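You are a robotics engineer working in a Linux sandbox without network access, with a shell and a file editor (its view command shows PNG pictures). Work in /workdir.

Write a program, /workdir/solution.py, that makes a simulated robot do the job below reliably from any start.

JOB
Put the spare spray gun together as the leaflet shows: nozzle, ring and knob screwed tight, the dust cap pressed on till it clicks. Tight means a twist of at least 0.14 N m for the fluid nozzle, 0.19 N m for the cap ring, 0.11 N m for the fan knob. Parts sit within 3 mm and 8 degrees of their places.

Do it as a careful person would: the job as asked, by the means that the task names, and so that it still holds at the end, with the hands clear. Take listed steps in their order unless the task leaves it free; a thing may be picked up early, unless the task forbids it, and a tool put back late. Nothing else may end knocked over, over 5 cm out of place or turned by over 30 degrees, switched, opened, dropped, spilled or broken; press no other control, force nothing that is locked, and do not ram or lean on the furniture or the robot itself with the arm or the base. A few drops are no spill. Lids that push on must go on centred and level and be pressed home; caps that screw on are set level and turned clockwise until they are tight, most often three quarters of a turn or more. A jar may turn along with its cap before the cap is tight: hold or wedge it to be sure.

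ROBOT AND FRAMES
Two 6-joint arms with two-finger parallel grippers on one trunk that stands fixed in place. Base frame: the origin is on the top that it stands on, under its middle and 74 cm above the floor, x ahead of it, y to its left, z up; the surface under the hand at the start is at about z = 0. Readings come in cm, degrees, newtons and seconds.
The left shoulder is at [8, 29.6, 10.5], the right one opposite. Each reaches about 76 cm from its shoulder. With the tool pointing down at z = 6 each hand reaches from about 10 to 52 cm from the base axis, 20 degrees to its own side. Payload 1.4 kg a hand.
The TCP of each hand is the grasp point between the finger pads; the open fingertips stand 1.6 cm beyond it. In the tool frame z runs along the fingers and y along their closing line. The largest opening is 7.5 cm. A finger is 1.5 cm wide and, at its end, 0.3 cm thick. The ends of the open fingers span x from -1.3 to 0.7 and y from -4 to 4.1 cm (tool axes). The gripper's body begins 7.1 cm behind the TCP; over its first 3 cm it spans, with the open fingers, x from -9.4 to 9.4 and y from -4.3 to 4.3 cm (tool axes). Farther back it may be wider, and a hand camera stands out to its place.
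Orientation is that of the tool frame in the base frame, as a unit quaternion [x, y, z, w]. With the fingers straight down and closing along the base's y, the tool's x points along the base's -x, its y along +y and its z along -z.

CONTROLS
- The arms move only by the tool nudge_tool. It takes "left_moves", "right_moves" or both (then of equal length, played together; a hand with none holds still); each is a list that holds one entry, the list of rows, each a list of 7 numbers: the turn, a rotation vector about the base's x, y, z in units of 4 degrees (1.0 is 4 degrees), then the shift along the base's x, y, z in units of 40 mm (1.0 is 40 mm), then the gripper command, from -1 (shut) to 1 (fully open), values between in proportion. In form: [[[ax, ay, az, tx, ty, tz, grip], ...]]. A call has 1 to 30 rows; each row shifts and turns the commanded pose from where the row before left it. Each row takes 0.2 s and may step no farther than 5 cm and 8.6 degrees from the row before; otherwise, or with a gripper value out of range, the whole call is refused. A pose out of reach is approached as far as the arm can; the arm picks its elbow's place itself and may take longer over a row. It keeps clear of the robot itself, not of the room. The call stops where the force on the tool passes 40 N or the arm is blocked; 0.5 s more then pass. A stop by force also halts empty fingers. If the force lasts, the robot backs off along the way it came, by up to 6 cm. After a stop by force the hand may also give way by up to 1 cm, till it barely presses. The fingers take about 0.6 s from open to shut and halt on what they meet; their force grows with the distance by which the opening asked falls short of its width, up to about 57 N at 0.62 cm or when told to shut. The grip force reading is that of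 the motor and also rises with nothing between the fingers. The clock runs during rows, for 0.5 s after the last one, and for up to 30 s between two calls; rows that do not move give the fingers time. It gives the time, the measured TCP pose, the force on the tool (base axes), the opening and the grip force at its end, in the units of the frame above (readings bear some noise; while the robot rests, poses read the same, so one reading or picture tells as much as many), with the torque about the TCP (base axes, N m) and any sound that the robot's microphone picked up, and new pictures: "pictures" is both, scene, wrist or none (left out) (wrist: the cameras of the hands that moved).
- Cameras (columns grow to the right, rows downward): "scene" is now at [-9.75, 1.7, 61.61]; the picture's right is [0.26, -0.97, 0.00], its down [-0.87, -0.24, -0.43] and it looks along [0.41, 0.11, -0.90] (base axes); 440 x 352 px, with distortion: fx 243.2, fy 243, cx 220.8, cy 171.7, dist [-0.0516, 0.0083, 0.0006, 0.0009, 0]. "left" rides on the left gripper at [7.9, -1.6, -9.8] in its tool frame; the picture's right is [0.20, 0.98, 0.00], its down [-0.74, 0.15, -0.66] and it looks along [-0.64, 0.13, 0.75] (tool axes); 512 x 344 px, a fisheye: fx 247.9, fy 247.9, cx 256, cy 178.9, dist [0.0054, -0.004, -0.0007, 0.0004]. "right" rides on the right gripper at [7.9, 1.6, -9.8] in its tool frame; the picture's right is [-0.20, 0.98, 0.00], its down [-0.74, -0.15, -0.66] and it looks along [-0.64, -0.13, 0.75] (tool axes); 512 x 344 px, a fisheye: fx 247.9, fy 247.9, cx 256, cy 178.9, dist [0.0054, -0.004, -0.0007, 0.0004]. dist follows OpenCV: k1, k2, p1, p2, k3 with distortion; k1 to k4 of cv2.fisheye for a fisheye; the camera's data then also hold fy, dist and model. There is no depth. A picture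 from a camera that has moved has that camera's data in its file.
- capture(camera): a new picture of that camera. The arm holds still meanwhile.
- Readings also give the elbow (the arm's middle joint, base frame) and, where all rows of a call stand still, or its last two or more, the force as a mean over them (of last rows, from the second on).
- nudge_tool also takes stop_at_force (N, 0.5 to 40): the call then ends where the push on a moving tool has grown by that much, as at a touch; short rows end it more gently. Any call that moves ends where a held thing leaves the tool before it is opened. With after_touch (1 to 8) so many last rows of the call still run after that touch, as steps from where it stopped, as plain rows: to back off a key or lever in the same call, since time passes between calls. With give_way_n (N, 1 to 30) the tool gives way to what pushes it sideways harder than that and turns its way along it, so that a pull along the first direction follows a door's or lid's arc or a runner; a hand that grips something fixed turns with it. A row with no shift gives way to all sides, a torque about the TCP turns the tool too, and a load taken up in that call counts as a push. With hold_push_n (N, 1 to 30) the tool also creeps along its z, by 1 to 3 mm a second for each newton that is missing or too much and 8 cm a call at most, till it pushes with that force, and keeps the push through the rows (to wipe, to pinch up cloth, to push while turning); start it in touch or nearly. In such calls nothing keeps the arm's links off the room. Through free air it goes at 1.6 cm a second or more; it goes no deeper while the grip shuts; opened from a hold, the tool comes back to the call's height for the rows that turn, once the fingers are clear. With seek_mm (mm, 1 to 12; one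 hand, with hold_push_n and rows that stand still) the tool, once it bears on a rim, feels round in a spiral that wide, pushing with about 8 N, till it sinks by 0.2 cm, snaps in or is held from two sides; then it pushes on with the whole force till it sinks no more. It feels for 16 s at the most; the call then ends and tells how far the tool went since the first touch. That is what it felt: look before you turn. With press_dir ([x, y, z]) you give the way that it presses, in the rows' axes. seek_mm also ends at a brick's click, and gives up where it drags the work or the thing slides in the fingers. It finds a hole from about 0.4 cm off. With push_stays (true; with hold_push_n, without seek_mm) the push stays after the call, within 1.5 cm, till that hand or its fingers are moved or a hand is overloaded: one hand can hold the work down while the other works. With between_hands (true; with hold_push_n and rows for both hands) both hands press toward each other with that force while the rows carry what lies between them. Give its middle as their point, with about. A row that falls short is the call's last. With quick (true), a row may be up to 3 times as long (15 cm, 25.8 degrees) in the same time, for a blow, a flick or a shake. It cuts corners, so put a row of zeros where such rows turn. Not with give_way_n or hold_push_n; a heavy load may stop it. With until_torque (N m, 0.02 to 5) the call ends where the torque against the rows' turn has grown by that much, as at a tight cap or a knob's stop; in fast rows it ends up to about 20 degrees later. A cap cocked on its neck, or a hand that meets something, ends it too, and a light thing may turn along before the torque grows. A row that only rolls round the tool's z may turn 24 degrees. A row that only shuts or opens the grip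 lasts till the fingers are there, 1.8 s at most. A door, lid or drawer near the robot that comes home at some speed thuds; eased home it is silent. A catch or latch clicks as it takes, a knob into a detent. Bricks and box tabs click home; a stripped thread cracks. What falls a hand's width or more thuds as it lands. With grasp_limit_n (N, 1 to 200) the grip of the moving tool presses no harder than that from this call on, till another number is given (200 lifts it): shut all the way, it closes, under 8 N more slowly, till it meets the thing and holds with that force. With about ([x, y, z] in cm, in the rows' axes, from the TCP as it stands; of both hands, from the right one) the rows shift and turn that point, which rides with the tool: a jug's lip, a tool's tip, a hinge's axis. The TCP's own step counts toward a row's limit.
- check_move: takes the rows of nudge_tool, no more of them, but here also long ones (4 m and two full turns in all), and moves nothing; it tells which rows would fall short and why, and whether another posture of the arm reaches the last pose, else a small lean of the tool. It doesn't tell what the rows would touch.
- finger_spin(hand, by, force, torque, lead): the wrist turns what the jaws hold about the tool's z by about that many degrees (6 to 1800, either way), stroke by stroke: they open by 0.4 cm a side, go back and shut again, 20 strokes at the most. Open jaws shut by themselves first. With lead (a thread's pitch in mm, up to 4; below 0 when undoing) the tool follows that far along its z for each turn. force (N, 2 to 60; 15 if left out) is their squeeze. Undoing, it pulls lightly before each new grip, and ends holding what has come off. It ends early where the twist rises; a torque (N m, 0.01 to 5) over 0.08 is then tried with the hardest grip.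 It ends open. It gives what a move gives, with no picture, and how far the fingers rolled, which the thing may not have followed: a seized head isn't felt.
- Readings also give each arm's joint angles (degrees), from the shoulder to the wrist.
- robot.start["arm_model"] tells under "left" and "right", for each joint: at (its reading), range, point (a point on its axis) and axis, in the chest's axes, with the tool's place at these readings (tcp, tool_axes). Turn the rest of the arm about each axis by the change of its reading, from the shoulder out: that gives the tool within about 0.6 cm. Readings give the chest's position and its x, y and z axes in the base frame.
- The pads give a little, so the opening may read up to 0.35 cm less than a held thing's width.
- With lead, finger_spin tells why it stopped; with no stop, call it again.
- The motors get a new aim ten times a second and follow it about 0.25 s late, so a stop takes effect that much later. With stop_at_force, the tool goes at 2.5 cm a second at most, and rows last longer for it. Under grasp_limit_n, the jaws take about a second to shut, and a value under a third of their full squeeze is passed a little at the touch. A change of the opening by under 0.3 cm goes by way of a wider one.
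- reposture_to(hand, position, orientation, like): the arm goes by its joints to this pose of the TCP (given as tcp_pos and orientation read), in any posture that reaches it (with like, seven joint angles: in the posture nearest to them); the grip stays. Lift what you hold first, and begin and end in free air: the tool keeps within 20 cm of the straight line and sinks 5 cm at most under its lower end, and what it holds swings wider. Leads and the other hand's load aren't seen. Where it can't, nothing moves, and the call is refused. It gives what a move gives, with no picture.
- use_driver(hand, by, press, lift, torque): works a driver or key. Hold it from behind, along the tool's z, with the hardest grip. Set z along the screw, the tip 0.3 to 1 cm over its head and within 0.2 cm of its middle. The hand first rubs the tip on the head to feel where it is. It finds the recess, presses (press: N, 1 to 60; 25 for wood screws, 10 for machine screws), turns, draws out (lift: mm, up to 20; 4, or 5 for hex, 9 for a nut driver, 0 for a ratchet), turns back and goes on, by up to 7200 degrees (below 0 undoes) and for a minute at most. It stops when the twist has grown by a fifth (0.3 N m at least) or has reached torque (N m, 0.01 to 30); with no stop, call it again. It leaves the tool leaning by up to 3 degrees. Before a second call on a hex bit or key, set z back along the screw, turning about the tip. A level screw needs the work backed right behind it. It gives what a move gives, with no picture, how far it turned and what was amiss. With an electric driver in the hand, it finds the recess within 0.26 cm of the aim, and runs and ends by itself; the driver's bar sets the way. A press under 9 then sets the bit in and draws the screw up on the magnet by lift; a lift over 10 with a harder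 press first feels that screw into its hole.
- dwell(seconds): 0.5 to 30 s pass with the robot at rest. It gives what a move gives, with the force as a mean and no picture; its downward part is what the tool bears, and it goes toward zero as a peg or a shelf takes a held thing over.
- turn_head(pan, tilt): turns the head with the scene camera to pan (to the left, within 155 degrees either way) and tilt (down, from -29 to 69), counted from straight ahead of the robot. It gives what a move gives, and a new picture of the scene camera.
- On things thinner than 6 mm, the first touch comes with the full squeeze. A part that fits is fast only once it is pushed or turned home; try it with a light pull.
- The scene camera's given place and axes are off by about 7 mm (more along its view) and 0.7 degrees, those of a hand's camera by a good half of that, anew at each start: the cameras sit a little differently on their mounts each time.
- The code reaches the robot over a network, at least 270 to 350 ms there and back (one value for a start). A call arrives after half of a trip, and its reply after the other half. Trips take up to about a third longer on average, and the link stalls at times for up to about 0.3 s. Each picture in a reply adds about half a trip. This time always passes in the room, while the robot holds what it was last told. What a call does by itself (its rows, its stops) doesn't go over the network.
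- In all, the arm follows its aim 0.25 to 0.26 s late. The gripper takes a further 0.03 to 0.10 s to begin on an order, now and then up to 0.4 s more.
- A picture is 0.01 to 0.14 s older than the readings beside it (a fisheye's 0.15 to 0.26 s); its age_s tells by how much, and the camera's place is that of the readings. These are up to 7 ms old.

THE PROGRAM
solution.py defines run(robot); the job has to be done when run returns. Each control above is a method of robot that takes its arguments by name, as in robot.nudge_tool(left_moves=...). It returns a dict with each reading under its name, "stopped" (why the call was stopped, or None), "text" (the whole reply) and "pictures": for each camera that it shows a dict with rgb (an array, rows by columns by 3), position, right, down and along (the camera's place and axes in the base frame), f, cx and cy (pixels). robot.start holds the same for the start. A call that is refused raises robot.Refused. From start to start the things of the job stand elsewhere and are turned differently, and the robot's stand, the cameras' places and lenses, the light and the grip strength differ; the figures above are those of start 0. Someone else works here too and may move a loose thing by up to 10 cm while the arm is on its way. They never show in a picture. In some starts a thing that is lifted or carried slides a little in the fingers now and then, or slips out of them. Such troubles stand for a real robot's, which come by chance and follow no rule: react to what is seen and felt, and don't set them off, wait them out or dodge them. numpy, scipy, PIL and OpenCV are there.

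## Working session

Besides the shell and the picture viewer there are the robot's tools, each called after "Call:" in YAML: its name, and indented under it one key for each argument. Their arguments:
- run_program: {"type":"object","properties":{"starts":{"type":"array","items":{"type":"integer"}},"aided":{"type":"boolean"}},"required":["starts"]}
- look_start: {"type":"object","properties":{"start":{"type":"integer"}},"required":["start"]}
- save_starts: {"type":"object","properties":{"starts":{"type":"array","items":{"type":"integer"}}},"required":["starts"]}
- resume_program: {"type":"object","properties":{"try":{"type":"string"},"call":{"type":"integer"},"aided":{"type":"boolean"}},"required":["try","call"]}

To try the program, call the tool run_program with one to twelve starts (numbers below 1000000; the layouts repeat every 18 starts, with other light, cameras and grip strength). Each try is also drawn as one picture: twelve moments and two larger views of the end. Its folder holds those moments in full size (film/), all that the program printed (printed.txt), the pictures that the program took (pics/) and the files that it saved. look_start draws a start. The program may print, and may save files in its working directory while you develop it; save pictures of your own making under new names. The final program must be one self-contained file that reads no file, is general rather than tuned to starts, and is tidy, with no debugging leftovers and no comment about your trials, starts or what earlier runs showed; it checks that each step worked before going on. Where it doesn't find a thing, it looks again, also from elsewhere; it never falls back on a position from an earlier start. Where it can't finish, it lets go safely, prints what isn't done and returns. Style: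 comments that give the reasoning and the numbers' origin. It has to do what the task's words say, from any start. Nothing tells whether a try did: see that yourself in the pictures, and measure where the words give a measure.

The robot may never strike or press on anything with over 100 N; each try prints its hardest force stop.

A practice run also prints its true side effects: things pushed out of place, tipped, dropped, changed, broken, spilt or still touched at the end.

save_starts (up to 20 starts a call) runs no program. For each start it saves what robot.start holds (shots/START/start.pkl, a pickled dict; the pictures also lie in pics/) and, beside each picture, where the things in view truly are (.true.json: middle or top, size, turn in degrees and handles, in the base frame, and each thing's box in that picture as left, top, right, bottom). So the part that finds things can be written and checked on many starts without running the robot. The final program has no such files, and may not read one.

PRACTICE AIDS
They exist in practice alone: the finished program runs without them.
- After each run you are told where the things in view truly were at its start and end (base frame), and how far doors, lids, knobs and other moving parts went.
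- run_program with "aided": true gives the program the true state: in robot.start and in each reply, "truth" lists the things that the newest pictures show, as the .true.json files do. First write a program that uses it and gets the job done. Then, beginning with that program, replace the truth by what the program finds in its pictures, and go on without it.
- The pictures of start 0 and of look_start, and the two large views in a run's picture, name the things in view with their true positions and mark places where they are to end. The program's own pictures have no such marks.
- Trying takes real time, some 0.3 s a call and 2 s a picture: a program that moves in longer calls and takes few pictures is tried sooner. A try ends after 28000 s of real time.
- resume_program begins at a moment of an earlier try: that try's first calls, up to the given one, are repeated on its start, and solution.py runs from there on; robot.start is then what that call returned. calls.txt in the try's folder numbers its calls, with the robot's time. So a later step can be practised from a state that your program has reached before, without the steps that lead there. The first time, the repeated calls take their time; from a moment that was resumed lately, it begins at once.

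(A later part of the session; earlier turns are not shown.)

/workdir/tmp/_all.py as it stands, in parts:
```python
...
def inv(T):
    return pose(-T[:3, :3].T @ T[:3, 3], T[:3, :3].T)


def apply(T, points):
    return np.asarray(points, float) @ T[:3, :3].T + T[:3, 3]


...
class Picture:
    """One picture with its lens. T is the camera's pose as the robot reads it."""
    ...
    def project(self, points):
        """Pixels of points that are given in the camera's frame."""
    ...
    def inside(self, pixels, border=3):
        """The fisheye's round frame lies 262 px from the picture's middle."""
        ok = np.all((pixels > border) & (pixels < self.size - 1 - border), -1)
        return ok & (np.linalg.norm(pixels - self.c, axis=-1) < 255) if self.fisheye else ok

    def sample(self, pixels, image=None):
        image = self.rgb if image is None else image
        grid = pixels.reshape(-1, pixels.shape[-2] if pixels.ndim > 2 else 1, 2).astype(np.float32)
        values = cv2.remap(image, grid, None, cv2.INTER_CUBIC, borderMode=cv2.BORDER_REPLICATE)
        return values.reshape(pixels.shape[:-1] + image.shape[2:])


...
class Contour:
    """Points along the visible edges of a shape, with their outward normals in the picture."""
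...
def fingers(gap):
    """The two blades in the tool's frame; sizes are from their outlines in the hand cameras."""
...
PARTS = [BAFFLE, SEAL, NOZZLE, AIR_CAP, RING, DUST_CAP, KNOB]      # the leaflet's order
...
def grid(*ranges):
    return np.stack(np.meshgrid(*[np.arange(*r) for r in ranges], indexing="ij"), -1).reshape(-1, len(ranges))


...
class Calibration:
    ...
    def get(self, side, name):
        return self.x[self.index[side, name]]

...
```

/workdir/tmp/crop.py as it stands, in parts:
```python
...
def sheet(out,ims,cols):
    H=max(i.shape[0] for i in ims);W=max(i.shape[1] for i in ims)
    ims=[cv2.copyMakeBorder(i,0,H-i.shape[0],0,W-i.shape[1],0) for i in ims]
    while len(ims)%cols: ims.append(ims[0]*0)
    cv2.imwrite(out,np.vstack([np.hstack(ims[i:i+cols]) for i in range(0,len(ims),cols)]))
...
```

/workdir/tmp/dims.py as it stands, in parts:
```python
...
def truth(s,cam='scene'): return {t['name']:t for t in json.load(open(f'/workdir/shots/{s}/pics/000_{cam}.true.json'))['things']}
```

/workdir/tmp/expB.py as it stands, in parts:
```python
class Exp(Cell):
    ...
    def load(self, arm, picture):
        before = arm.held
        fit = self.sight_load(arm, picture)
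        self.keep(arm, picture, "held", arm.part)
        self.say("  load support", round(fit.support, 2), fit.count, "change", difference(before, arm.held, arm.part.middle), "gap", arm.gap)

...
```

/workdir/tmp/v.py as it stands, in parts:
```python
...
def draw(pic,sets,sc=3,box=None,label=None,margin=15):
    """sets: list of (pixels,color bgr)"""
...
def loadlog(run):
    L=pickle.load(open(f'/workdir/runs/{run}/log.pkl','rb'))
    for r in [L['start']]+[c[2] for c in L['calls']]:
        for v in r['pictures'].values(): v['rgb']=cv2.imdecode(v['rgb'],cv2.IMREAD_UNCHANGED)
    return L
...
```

```bash
cd /workdir; cut -c1-150 runs/008_start7/printed.txt | head -42
```

```text
True [24.78  3.1   0.  ]
[12] calibrated True [26.46  3.52 -0.96  1.08  0.73 -0.44 -3.49  1.28 -1.63 -0.03  0.    0.01  0.02  0.02  0.01 -0.15 -0.04  0.07  0.27 -1.   -0.    0
[12] air baffle left 20 -48 -52 [ -7. -97.] t 31.2
[14]   look 2.8 support 0.34 79 at [26.2 27.3  1.8] moved [0. 0. 0.] yaw -81 F [1.3 0.4 1.3]
[16]   look 0 support 0.33 86 at [26.2 27.3  1.8] moved [0. 0. 0.] yaw -81 F [-1.5 -0.1  0.1]
[18]   look None support 0.34 95 at [26.2 27.3  1.8] moved [0. 0. 0.] yaw -81 F [0.1 0.5 1.3]
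[18]    truth air baffle ([26.2, 27.3, 2.2], [1.8, 2.6], -81.0, 0, {})
[20]   gap 3.39 12.2 F [-0.8 -0.1  1.2] tool err [-0.03 -0.04 -0.17]
[24]   load support 0.34 84 change [ 0.  0. -0.  0.  0.  0.] gap 3.39
[24]    truth air baffle ([25.6, 26.8, 7.5], [7.0, 7.9], -83.0, 1, {})
[26]   gun (0.95, 293) change [-0.04  0.06 -0.05  0.03  0.09  0.03]
[26]   load support 0.29 84 change [ 0.  0. -0.  0.  0.  0.] gap 3.39
[26]   off fwd,side,z [ 0.07 -0.14 20.21] lean [-0.12  0.24] yaw 39 F [-2.   2.5 -3. ] M [-0.01 -0.03 -0.05] gap 3.39
[28]   gun (0.96, 318) change [ 0.03  0.03  0.04 -0.09 -0.05  0.05]
[28]   load support 0.3 86 change [ 0.  0. -0.  0.  0.  0.] gap 3.39
[28]   off fwd,side,z [ 0.02 -0.01 18.49] lean [ 0.68 -0.21] yaw 38 F [ 3.  -5.1  3.7] M [0.05 0.1  0.04] gap 3.39
[32]   settled fwd,side,z [-0.01 -0.07 18.54] lean [0.41 0.01] yaw 38 F [-0.2  1.6 -2. ] M [-0.01 -0.03  0.02] gap 3.39
[34]   gun (0.97, 322) change [ 0.01  0.02 -0.01  0.01  0.02  0.05]
[34]   load support 0.34 84 change [ 0.  0. -0.  0.  0.  0.] gap 3.39
[34]   off fwd,side,z [ 0.22 -0.04 18.11] lean [-1.4   0.09] yaw 39 F [ 1.5 -3.1  4.7] M [ 0.05 -0.01 -0.01] gap 3.39
[38]   settled fwd,side,z [ 0.21  0.   17.56] lean [-0.31  0.05] yaw 38 F [ 2.9 -2.1  2.1] M [-0.02  0.   -0.01] gap 3.36
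[39]   down 17.20 fwd,side,z [ 0.21 -0.03 17.55] lean [-0.9   0.08] yaw 39 F [ 2.6 -3.   3.6] M [ 0.01  0.03 -0.07] gap 3.36 None
[40]   down 16.90 fwd,side,z [ 0.16  0.03 16.98] lean [-0.45 -0.32] yaw 38 F [ 1.  -1.1  2.8] M [0.03 0.1  0.01] gap 3.36 None
[41]   down 16.60 fwd,side,z [ 0.34  0.06 16.58] lean [-0.61 -0.08] yaw 38 F [-0.4 -0.4 -0.3] M [ 0.01 -0.01 -0.04] gap 3.36 None
[42]   down 16.30 fwd,side,z [ 0.35  0.05 16.31] lean [-0.76 -0.01] yaw 39 F [ 4.2 -3.8  1.8] M [ 0.06  0.07 -0.01] gap 3.36 None
[43]   down 16.00 fwd,side,z [ 0.37  0.03 16.06] lean [-0.89 -0.1 ] yaw 38 F [ 2.4 -1.3  0.9] M [ 0.   -0.02  0.03] gap 3.36 None
[44]   down 15.70 fwd,side,z [ 0.38  0.02 16.05] lean [-0.91 -0.09] yaw 38 F [ 2.8 -3.1  2.7] M [ 0.05  0.03 -0.02] gap 3.36 None
[45]   down 15.40 fwd,side,z [ 0.56  0.02 15.85] lean [-1.51 -0.08] yaw 38 F [ 4.2 -4.7  5.4] M [0.02 0.02 0.01] gap 3.36 None
[46]   down 15.10 fwd,side,z [ 0.7   0.03 15.66] lean [-2.07 -0.13] yaw 38 F [ 4.2 -4.   6. ] M [ 0.04 -0.03  0.  ] gap 3.36 None
[47]   gun (0.94, 372) change [ 0.01  0.08  0.03  0.11 -0.08 -0.02]
[47]   load support 0.36 65 change [ 0.  0. -0.  0.  0.  0.] gap 3.36
[47]   off fwd,side,z [ 0.76 -0.01 15.64] lean [-2.1  0. ] yaw 38 F [ 4.2 -4.   6. ] M [ 0.04 -0.03  0.  ] gap 3.36
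[47]    truth air baffle ([26.6, 2.7, 16.1], [13.9, 18.3], -111.0, 53, {})
[49]    truth air baffle ([26.2, -2.8, 0.9], [-0.2, 2.1], -138.0, 19, {})
[51]    truth air baffle ([26.2, -2.8, 0.9], [-0.3, 2.1], -138.0, 19, {})
[51] nozzle seal left 20 -9 -52 [ -2. -97.] t 86.5
[53]   look 2.8 support 0.55 49 at [26.8 20.8  1.8] moved [0. 0. 0.] yaw -79 F [ 0.9 -2.1  1.3]
[55]   look 0 support 0.59 54 at [26.8 20.8  1.8] moved [0. 0. 0.] yaw -79 F [1.8 0.2 2.1]
[58]   look None support 0.53 61 at [26.8 20.8  1.8] moved [0. 0. 0.] yaw -79 F [-1.8 -0.8 -1.5]
[58]    truth nozzle seal ([26.8, 20.8, 2.0], [1.8, 2.2], -79.0, 0, {})
[60]   gap 1.68 5.0 F [-2.1  0.4  0.4] tool err [ 0.17 -0.15  0.  ]
[64]   load support 0.26 51 change [ 0. -0. -0.  0.  0.  0.] gap 1.68
```

```bash
cd /workdir; cat > tmp/sh.py <<'E'
from dims import *
BY={p.name:p for p in PARTS}
def shots(run):
    L=loadlog(run); out=[]
    for s in L['extra']:
        s=dict(s); n,kw,r=L['calls'][s['call']-1]; s['pic']=Picture(r['pictures'][s['side']]); s['truth']=r.get('truth'); s['run']=run; out.append(s)
    return out
def partpose(s):
    cam=s['tool']@s['mount']
    if s['what'] in('held','gripped'): return inv(s['mount'])@s['held']
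    if s['what']=='table': return inv(cam)@s['place']
    return inv(cam)@s['gun']@s['fitted'][s['part']]
def tile(s,half=45,sc=3,dots=True):
    p=BY[s['part']]; T=partpose(s); pic=s['pic']; c=pic.project(apply(T,p.middle)); c=np.clip(c,half,pic.size-half-1).astype(int)
    con=Contour(pic,p.pieces,T,[(fingers(round(s['gap'],1)),inv(s['mount']))],spacing=4)
    return draw(pic,[(con.pixels,(0,255,0))] if dots else [],sc,(*(c-half),*(c+half)),f"{s['call']} {s['what']}")
if __name__=='__main__':
    S=[s for r in sys.argv[1].split(',') for s in shots(r) if len(sys.argv)<3 or s['part'].endswith(sys.argv[2])]
    half=int(sys.argv[3]) if len(sys.argv)>3 else 45
    sheet('/workdir/tmp/a.png',[tile(s,half,int(round(125/half))) for s in S],6)
E
python tmp/sh.py 008_start7,008_start4 baffle 60
```

```text
(no output)
```

View /workdir/tmp/a.png

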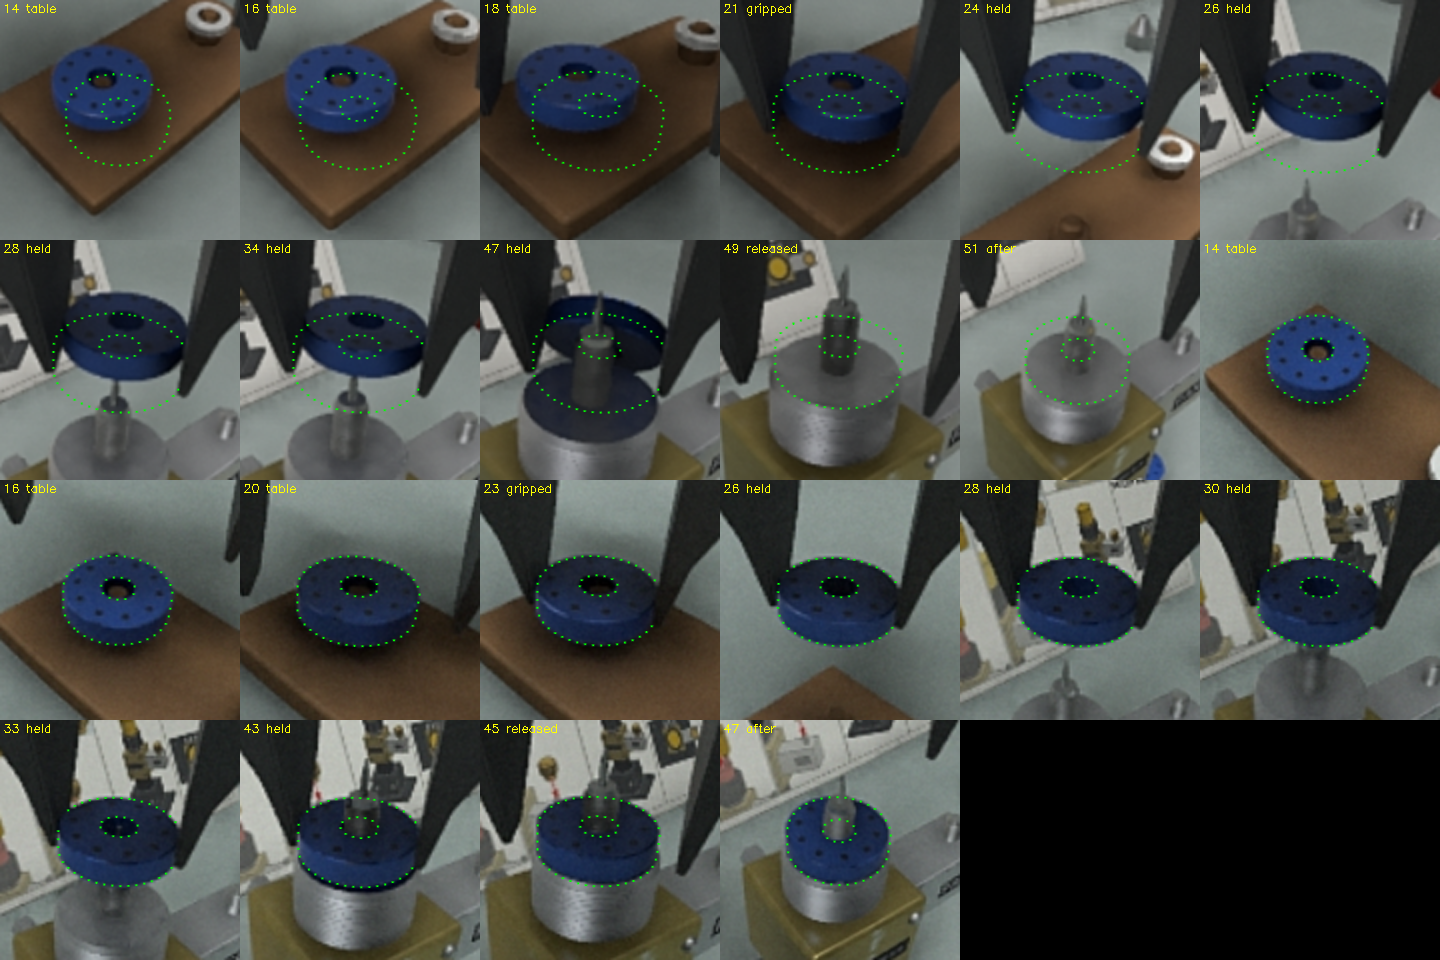

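```bash
cd /workdir; python tmp/sh.py 008_start9,008_start4 seal 40; cp tmp/a.png tmp/b.png; python tmp/sh.py 008_start7,008_start4 nozzle 40; cut -c1-150 runs/008_start4/printed.txt | sed -n '4,34p'
```

```text
[14]   look 2.8 support 0.98 76 at [31.69 31.2   1.9 ] moved [-0.38  0.36  0.1 ] yaw -89 F [ 0.1 -0.1  1.1]
[16]   look 0 support 0.99 81 at [31.64 31.25  1.97] moved [-0.01  0.07  0.08] yaw -89 F [ 2.6 -0.9  0.7]
[20]   look None support 0.98 88 at [31.62 31.09  1.94] moved [-0.11 -0.13 -0.03] yaw -89 F [-0.6  0.4  1. ]
[20]    truth air baffle ([32.2, 31.1, 2.2], [1.8, 2.6], -89.0, 0, {})
[22]   gap 3.41 15.1 F [-0.5  0.3  1.5] tool err [-0.05  0.21 -0.01]
[26]   load support 0.98 78 change [ 0.04 -0.01  0.01  0.61  0.    0.  ] gap 3.41
[26]    truth air baffle ([31.7, 31.4, 7.3], [6.9, 7.7], -89.0, 0, {})
[28]   gun (0.98, 299) change [ 0.04  0.08 -0.01  0.01  0.04  0.08]
[28]   load support 0.99 78 change [ 0.01 -0.01 -0.01 -0.12 -0.02 -0.  ] gap 3.41
[28]   off fwd,side,z [-0.06 -0.22 20.44] lean [-0.29 -0.3 ] yaw 43 F [-1.3  2.2 -2.3] M [-0.01 -0.04  0.06] gap 3.41
[30]   gun (0.97, 330) change [ 0.06  0.06  0.03 -0.04 -0.03  0.14]
[30]   load support 0.97 78 change [ 0.   -0.04 -0.02 -0.06 -0.01 -0.  ] gap 3.41
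[30]   off fwd,side,z [ 0.05 -0.01 18.39] lean [ 0.7  -0.12] yaw 43 F [ 3.2 -4.6  2. ] M [0.01 0.01 0.04] gap 3.41
[31]   settled fwd,side,z [-0.02 -0.01 18.62] lean [-0.08  0.02] yaw 43 F [-0.1 -1.3  0.3] M [0.05 0.01 0.06] gap 3.41
[33]   gun (0.97, 331) change [ 0.02  0.03  0.04 -0.07 -0.02  0.07]
[33]   load support 0.97 78 change [ 0.   -0.01  0.    0.03  0.02 -0.  ] gap 3.41
[33]   off fwd,side,z [-0.02  0.   17.63] lean [0.05 0.03] yaw 43 F [ 2.2 -2.3  2.9] M [0.03 0.   0.01] gap 3.41
[33]   settled fwd,side,z [-0.02  0.   17.63] lean [0.05 0.03] yaw 43 F [ 2.2 -2.3  2.9] M [0.03 0.   0.01] gap 3.41
[34]   down 17.20 fwd,side,z [-0.    0.01 17.19] lean [-0.04 -0.02] yaw 43 F [ 1.9 -3.1  2.7] M [0.04 0.02 0.03] gap 3.41 None
[35]   down 16.90 fwd,side,z [-0.01 -0.03 16.9 ] lean [-0.32  0.06] yaw 42 F [ 0.  -0.3 -1.7] M [ 0.01 -0.05  0.06] gap 3.41 None
[36]   down 16.60 fwd,side,z [ 0.07 -0.03 16.58] lean [-0.35  0.04] yaw 42 F [ 1.5 -1.3  1.7] M [ 0.06  0.01 -0.01] gap 3.41 None
[37]   down 16.30 fwd,side,z [ 0.07 -0.02 16.25] lean [-0.2   0.05] yaw 43 F [-1.1  0.7 -0.5] M [ 0.01 -0.02  0.01] gap 3.41 None
[38]   down 16.00 fwd,side,z [ 0.07  0.01 15.95] lean [-0.21 -0.01] yaw 43 F [ 1.7 -2.4  1.7] M [0.02 0.05 0.02] gap 3.41 None
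[39]   down 15.70 fwd,side,z [ 0.09 -0.04 15.77] lean [-0.15 -0.08] yaw 42 F [ 1.1 -1.9  1.9] M [0.05 0.03 0.  ] gap 3.41 None
[40]   down 15.40 fwd,side,z [ 0.08  0.05 15.42] lean [-0.17  0.33] yaw 42 F [ 2.8 -3.3  1.2] M [0.07 0.01 0.03] gap 3.41 None
[41]   down 15.10 fwd,side,z [ 0.07 -0.11 15.41] lean [-0.32  0.28] yaw 42 F [ 3.3 -2.3  3.4] M [ 0.02  0.14 -0.05] gap 3.41 None
[42]   down 14.80 fwd,side,z [ 0.06 -0.1  15.39] lean [-0.82  0.27] yaw 42 F [ 1.7 -2.3  4.8] M [ 0.04  0.1  -0.08] gap 3.41 None
[43]   gun (0.96, 381) change [-0.1  -0.06  0.01 -0.01  0.02 -0.2 ]
[43]   load support 0.94 64 change [-0.01  0.02 -0.   -0.6  -0.08 -0.  ] gap 3.41
[43]   off fwd,side,z [ 0.07  0.04 15.4 ] lean [-1.46  0.18] yaw 43 F [ 1.7 -2.3  4.8] M [ 0.04  0.1  -0.08] gap 3.41
[43]    truth air baffle ([30.6, 4.0, 15.8], [15.3, 16.3], -170.0, 2, {})
```

View /workdir/tmp/b.png

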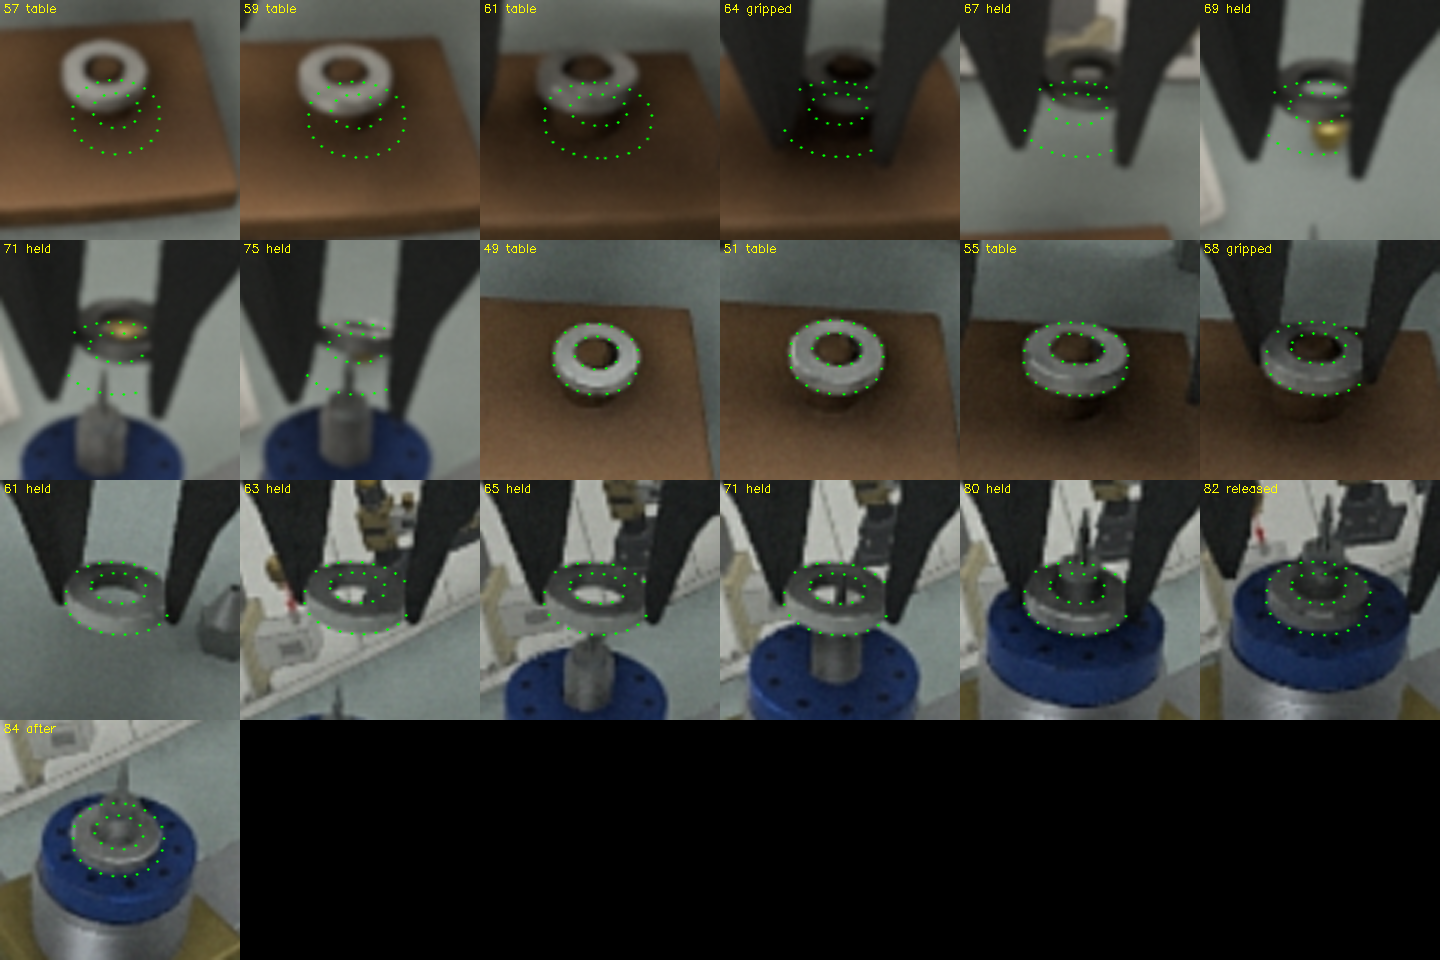

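View /workdir/tmp/a.png

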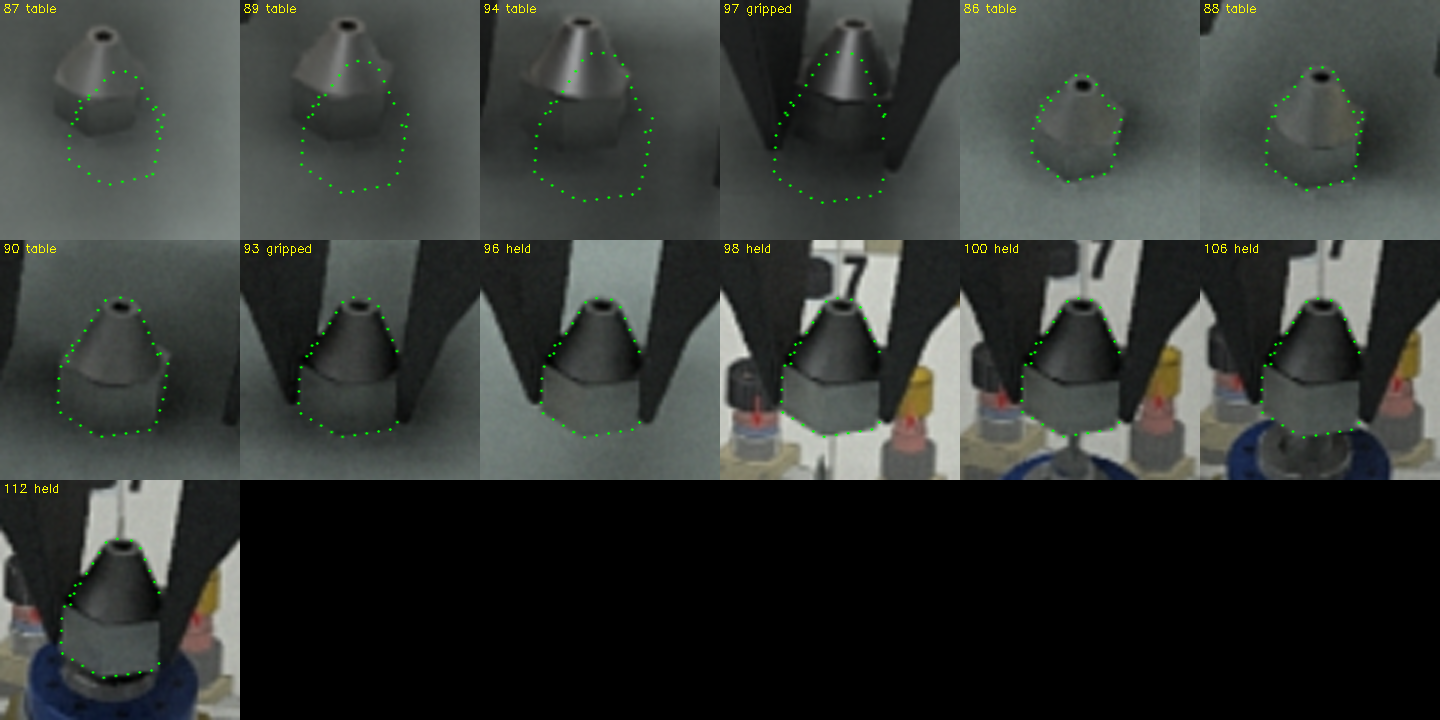

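Call:
save_starts:
  starts: [18,19,20,21,22,23,24,25,26,27,28,29,30,31,32,33,34,35]

```text
shots/18: start.pkl, pics/000_scene.true.json, pics/000_right.true.json, pics/000_left.true.json
shots/19: start.pkl, pics/000_scene.true.json, pics/000_right.true.json, pics/000_left.true.json
shots/20: start.pkl, pics/000_scene.true.json, pics/000_right.true.json, pics/000_left.true.json
shots/21: start.pkl, pics/000_scene.true.json, pics/000_right.true.json, pics/000_left.true.json
shots/22: start.pkl, pics/000_scene.true.json, pics/000_right.true.json, pics/000_left.true.json
shots/23: start.pkl, pics/000_scene.true.json, pics/000_right.true.json, pics/000_left.true.json
shots/24: start.pkl, pics/000_scene.true.json, pics/000_right.true.json, pics/000_left.true.json
shots/25: start.pkl, pics/000_scene.true.json, pics/000_right.true.json, pics/000_left.true.json
shots/26: start.pkl, pics/000_scene.true.json, pics/000_right.true.json, pics/000_left.true.json
shots/27: start.pkl, pics/000_scene.true.json, pics/000_right.true.json, pics/000_left.true.json
shots/28: start.pkl, pics/000_scene.true.json, pics/000_right.true.json, pics/000_left.true.json
shots/29: start.pkl, pics/000_scene.true.json, pics/000_right.true.json, pics/000_left.true.json
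shots/30: start.pkl, pics/000_scene.true.json, pics/000_right.true.json, pics/000_left.true.json
shots/31: start.pkl, pics/000_scene.true.json, pics/000_right.true.json, pics/000_left.true.json
shots/32: start.pkl, pics/000_scene.true.json, pics/000_right.true.json, pics/000_left.true.json
shots/33: start.pkl, pics/000_scene.true.json, pics/000_right.true.json, pics/000_left.true.json
shots/34: start.pkl, pics/000_scene.true.json, pics/000_right.true.json, pics/000_left.true.json
shots/35: start.pkl, pics/000_scene.true.json, pics/000_right.true.json, pics/000_left.true.json
```

```bash
cd /workdir; python - <<'E'
import sys; sys.path.insert(0,'tmp')
from v import *
ims=[cv2.resize(cv2.imread(f'shots/{s}/pics/000_scene.png'),None,fx=.6,fy=.6,interpolation=cv2.INTER_AREA) for s in range(18)]
sheet('tmp/a.png',ims,6)
E
```

```text
(no output)
```

View /workdir/tmp/a.png

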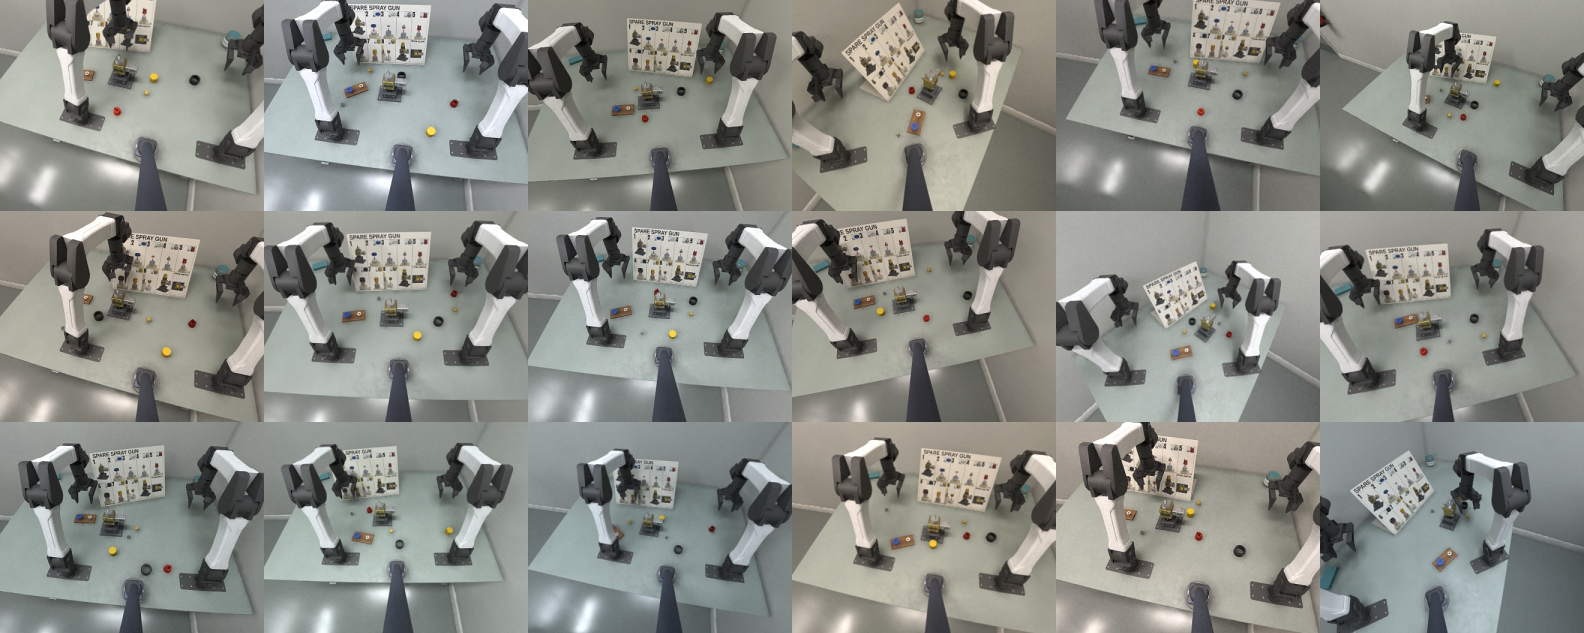

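```bash
cd /workdir; python - <<'E'
import sys; sys.path.insert(0,'tmp')
from dims import *
for s in range(18):
    a,b=truth(s),truth(s+18)
    d=[np.linalg.norm(np.subtract(a[k]['centre'],b[k]['centre'])) for k in a if k in b]
    print(s, round(max(d),1), [k for k in a if k not in b], [k for k in b if k not in a], end=' | ')
E
```

```text
0 0.0 [] [] | 1 0.0 [] [] | 2 0.0 [] [] | 3 0.0 [] [] | 4 0.0 [] [] | 5 0.0 [] [] | 6 0.0 [] [] | 7 0.0 [] [] | 8 0.0 [] [] | 9 0.0 [] [] | 10 0.0 [] ['nozzle seal'] | 11 0.0 [] [] | 12 0.0 [] [] | 13 0.0 [] [] | 14 0.0 [] ['nozzle seal'] | 15 0.0 [] [] | 16 0.0 [] [] | 17 0.0 [] [] | 
```

```bash
cd /workdir; cat > tmp/c1.py <<'E'
from dims import *
def table_colour(pic,cam):
    pts=np.c_[grid((10,48,1.5),(-32,40,1.5)),np.zeros(26*48)]
    seen=apply(inv(cam),pts); px=pic.project(seen); px=px[pic.inside(px)&(seen[:,2]>0)]
    c=pic.sample(px); c=c[c.mean(1)>50]
    if len(c)<30: return None
    m=np.median(c,0)
    for w in (.3,.15,.1):
        d=np.log((c+4)/(m+4)); ch=d-d.mean(1,keepdims=True)
        wt=np.exp(-(ch**2).sum(1)/(2*(w/4)**2)-d.mean(1)**2/(2*(w*2)**2)); m=(c*wt[:,None]).sum(0)/wt.sum()
    return m
if __name__=='__main__':
    D={}; tabs=[]
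    for s in range(36):
        for cam in('scene','left','right'):
            pic=load(f'shots/{s}/pics/000_{cam}'); t=table_colour(pic,pic.T)
            if t is None: continue
            tabs.append((cam,t))
            for n,x in truth(s,cam).items():
                l,tp,r,b=x['box']; w,h=r-l,b-tp
                if min(w,h)<4 or n in('leaflet',): continue
                c=pic.rgb[tp+h//4:b-h//4+1,l+w//4:r-w//4+1].reshape(-1,3)
                D.setdefault((n,cam=='scene'),[]).append(np.median(c,0)/t)
    for k in sorted(D):
        v=np.array(D[k]); br=v.mean(1); ch=v/v.sum(1,keepdims=True)
        print(f'{k[0]:19}',int(k[1]),len(v),'bright',np.percentile(br,[5,50,95]),'r',np.percentile(ch[:,0],[5,50,95]),'g',np.percentile(ch[:,1],[5,50,95]),'b',np.percentile(ch[:,2],[5,50,95]))
    for cam in('scene','left'):
        v=np.array([t for c,t in tabs if c==cam]); print(cam,np.percentile(v.mean(1),[0,50,100]),np.percentile(v[:,0]/v[:,1],[0,50,100]),np.percentile(v[:,2]/v[:,1],[0,50,100]))
E
python tmp/c1.py
```

```text
Traceback (most recent call last):
  File "/workdir/tmp/c1.py", line 20, in <module>
    l,tp,r,b=x['box']; w,h=r-l,b-tp
             ~^^^^^^^
KeyError: 'box'
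```

```bash
cd /workdir; sed -i "s/l,tp,r,b=x\['box'\]/l,tp,r,b=x.get('box',(0,0,0,0))/" tmp/c1.py; python tmp/c1.py
```

```text
air baffle          0 26 bright [nan nan nan] r [nan nan nan] g [nan nan nan] b [nan nan nan]
air baffle          1 27 bright [0.58 0.63 0.81] r [0.2  0.21 0.23] g [0.28 0.28 0.29] b [0.49 0.51 0.52]
air cap             0 22 bright [nan nan nan] r [nan nan nan] g [nan nan nan] b [nan nan nan]
air cap             1 34 bright [0.28 0.37 0.53] r [0.59 0.63 0.68] g [0.18 0.2  0.22] b [0.14 0.16 0.19]
cap ring            0 32 bright [nan nan nan] r [nan nan nan] g [nan nan nan] b [nan nan nan]
cap ring            1 36 bright [0.21 0.3  0.55] r [0.33 0.34 0.35] g [0.32 0.33 0.34] b [0.33 0.34 0.34]
dust cap            0 27 bright [nan nan nan] r [nan nan nan] g [nan nan nan] b [nan nan nan]
dust cap            1 34 bright [0.51 0.94 1.14] r [0.44 0.49 0.5 ] g [0.37 0.39 0.4 ] b [0.1  0.12 0.19]
fan knob            0 32 bright [nan nan nan] r [nan nan nan] g [nan nan nan] b [nan nan nan]
fan knob            1 36 bright [0.64 0.8  0.99] r [0.4  0.42 0.44] g [0.35 0.36 0.36] b [0.2  0.22 0.25]
fluid nozzle        0 26 bright [nan nan nan] r [nan nan nan] g [nan nan nan] b [nan nan nan]
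fluid nozzle        1 32 bright [0.56 0.67 0.83] r [0.33 0.34 0.34] g [0.33 0.33 0.34] b [0.32 0.33 0.33]
nozzle seal         0 26 bright [nan nan nan] r [nan nan nan] g [nan nan nan] b [nan nan nan]
nozzle seal         1 16 bright [1.04 1.16 1.32] r [0.36 0.36 0.37] g [0.32 0.32 0.33] b [0.3  0.31 0.32]
painted swatch      0 9 bright [0.41 0.61 0.72] r [0.25 0.25 0.27] g [0.35 0.36 0.36] b [0.38 0.39 0.39]
painted swatch      1 18 bright [nan nan nan] r [nan nan nan] g [nan nan nan] b [nan nan nan]
peg board           0 30 bright [nan nan nan] r [nan nan nan] g [nan nan nan] b [nan nan nan]
peg board           1 36 bright [0.53 0.62 0.72] r [0.41 0.43 0.44] g [0.31 0.32 0.33] b [0.24 0.25 0.27]
sealed lacquer tin  0 26 bright [nan nan nan] r [nan nan nan] g [nan nan nan] b [nan nan nan]
sealed lacquer tin  1 26 bright [0.35 0.6  0.65] r [0.28 0.3  0.34] g [0.32 0.35 0.35] b [0.34 0.35 0.36]
scene [130.88 146.99 173.36] [0.88 0.96 1.01] [0.9  0.96 1.01]
left [116.72 137.81 170.66] [0.86 0.96 1.02] [0.9  0.95 1.05]
numpy/_core/fromnumeric.py:3860: RuntimeWarning: Mean of empty slice.
  return _methods._mean(a, axis=axis, dtype=dtype,
numpy/_core/_methods.py:136: RuntimeWarning: invalid value encountered in divide
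  ret = um.true_divide(
```

```bash
cd /workdir; cat tmp/k10.py; python - <<'E'
import sys; sys.path.insert(0,'tmp')
from v import *
L=loadlog('007_start7'); print(type(L['extra']), [ (c[0]) for c in L['calls'][:8]], L['start'].keys())
E
grep -n "gap" runs/008_start4/printed.txt | grep "\]   gap" | cut -c1-100
```

```text
# replay run 007 pictures through the filter
from v import *
import time
for s in (7,2,17):
    L=loadlog(f'007_start{s}')
    rb=type('R',(),dict(start=L['start']))
    c=Cell(rb); print(c.find_fixtures(Picture(L['start']['pictures']['scene'])))
    n={'left':0,'right':0}
    for name,kw,r in L['calls']:
        a=c.arms[r['side']=='right']; a.link=r['aim']+5*(r['aim']-np.array(r[a.side+'_joint angles'])[Chain.JOINTS])*-1 if 'friction' not in r else a.link; a.read(r)
        if not r['pictures'] or 'friction' in r: continue
        rb.capture=lambda **k:r
        t=time.time(); p=a.picture(); k=n[a.side]; n[a.side]+=1
        if k<3: c.sight_fingers(a,p)
        e=inv(a.camera)@c.gun; f=c.sight_gun(a,p,(36,16,10,6)[min(k,3)])
        if k<9 or f is None: print(s,a.side,k,f and (round(f.support,2),f.count,difference(e,f.T,GUN_PIVOT)),round(c.calibration.last,1),c.calibration.x[:3],round(time.time()-t,2))
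<class 'NoneType'> ['nudge_tool', 'nudge_tool', 'nudge_tool', 'nudge_tool', 'nudge_tool', 'nudge_tool', 'nudge_tool', 'nudge_tool'] dict_keys(['stopped', 'text', 'time_s', 'left_tcp_pos', 'left_orientation', 'left_ft_force', 'left_moment', 'left_finger_gap', 'left_finger_force', 'left_joint angles', 'left_elbow', 'right_tcp_pos', 'right_orientation', 'right_ft_force', 'right_moment', 'right_finger_gap', 'right_finger_force', 'right_joint angles', 'right_elbow', 'chest position', 'chest axes', 'head pan, tilt', 'pictures', 'arm_model'])
8:[22]   gap 3.41 15.1 F [-0.5  0.3  1.5] tool err [-0.05  0.21 -0.01]
42:[57]   gap 1.87 7.3 F [-0.1 -0.4  0.3] tool err [0.14 0.04 0.12]
73:[92]   gap 1.87 17.2 F [-2.2  0.9  1.6] tool err [ 0.03  0.13 -0.21]
```

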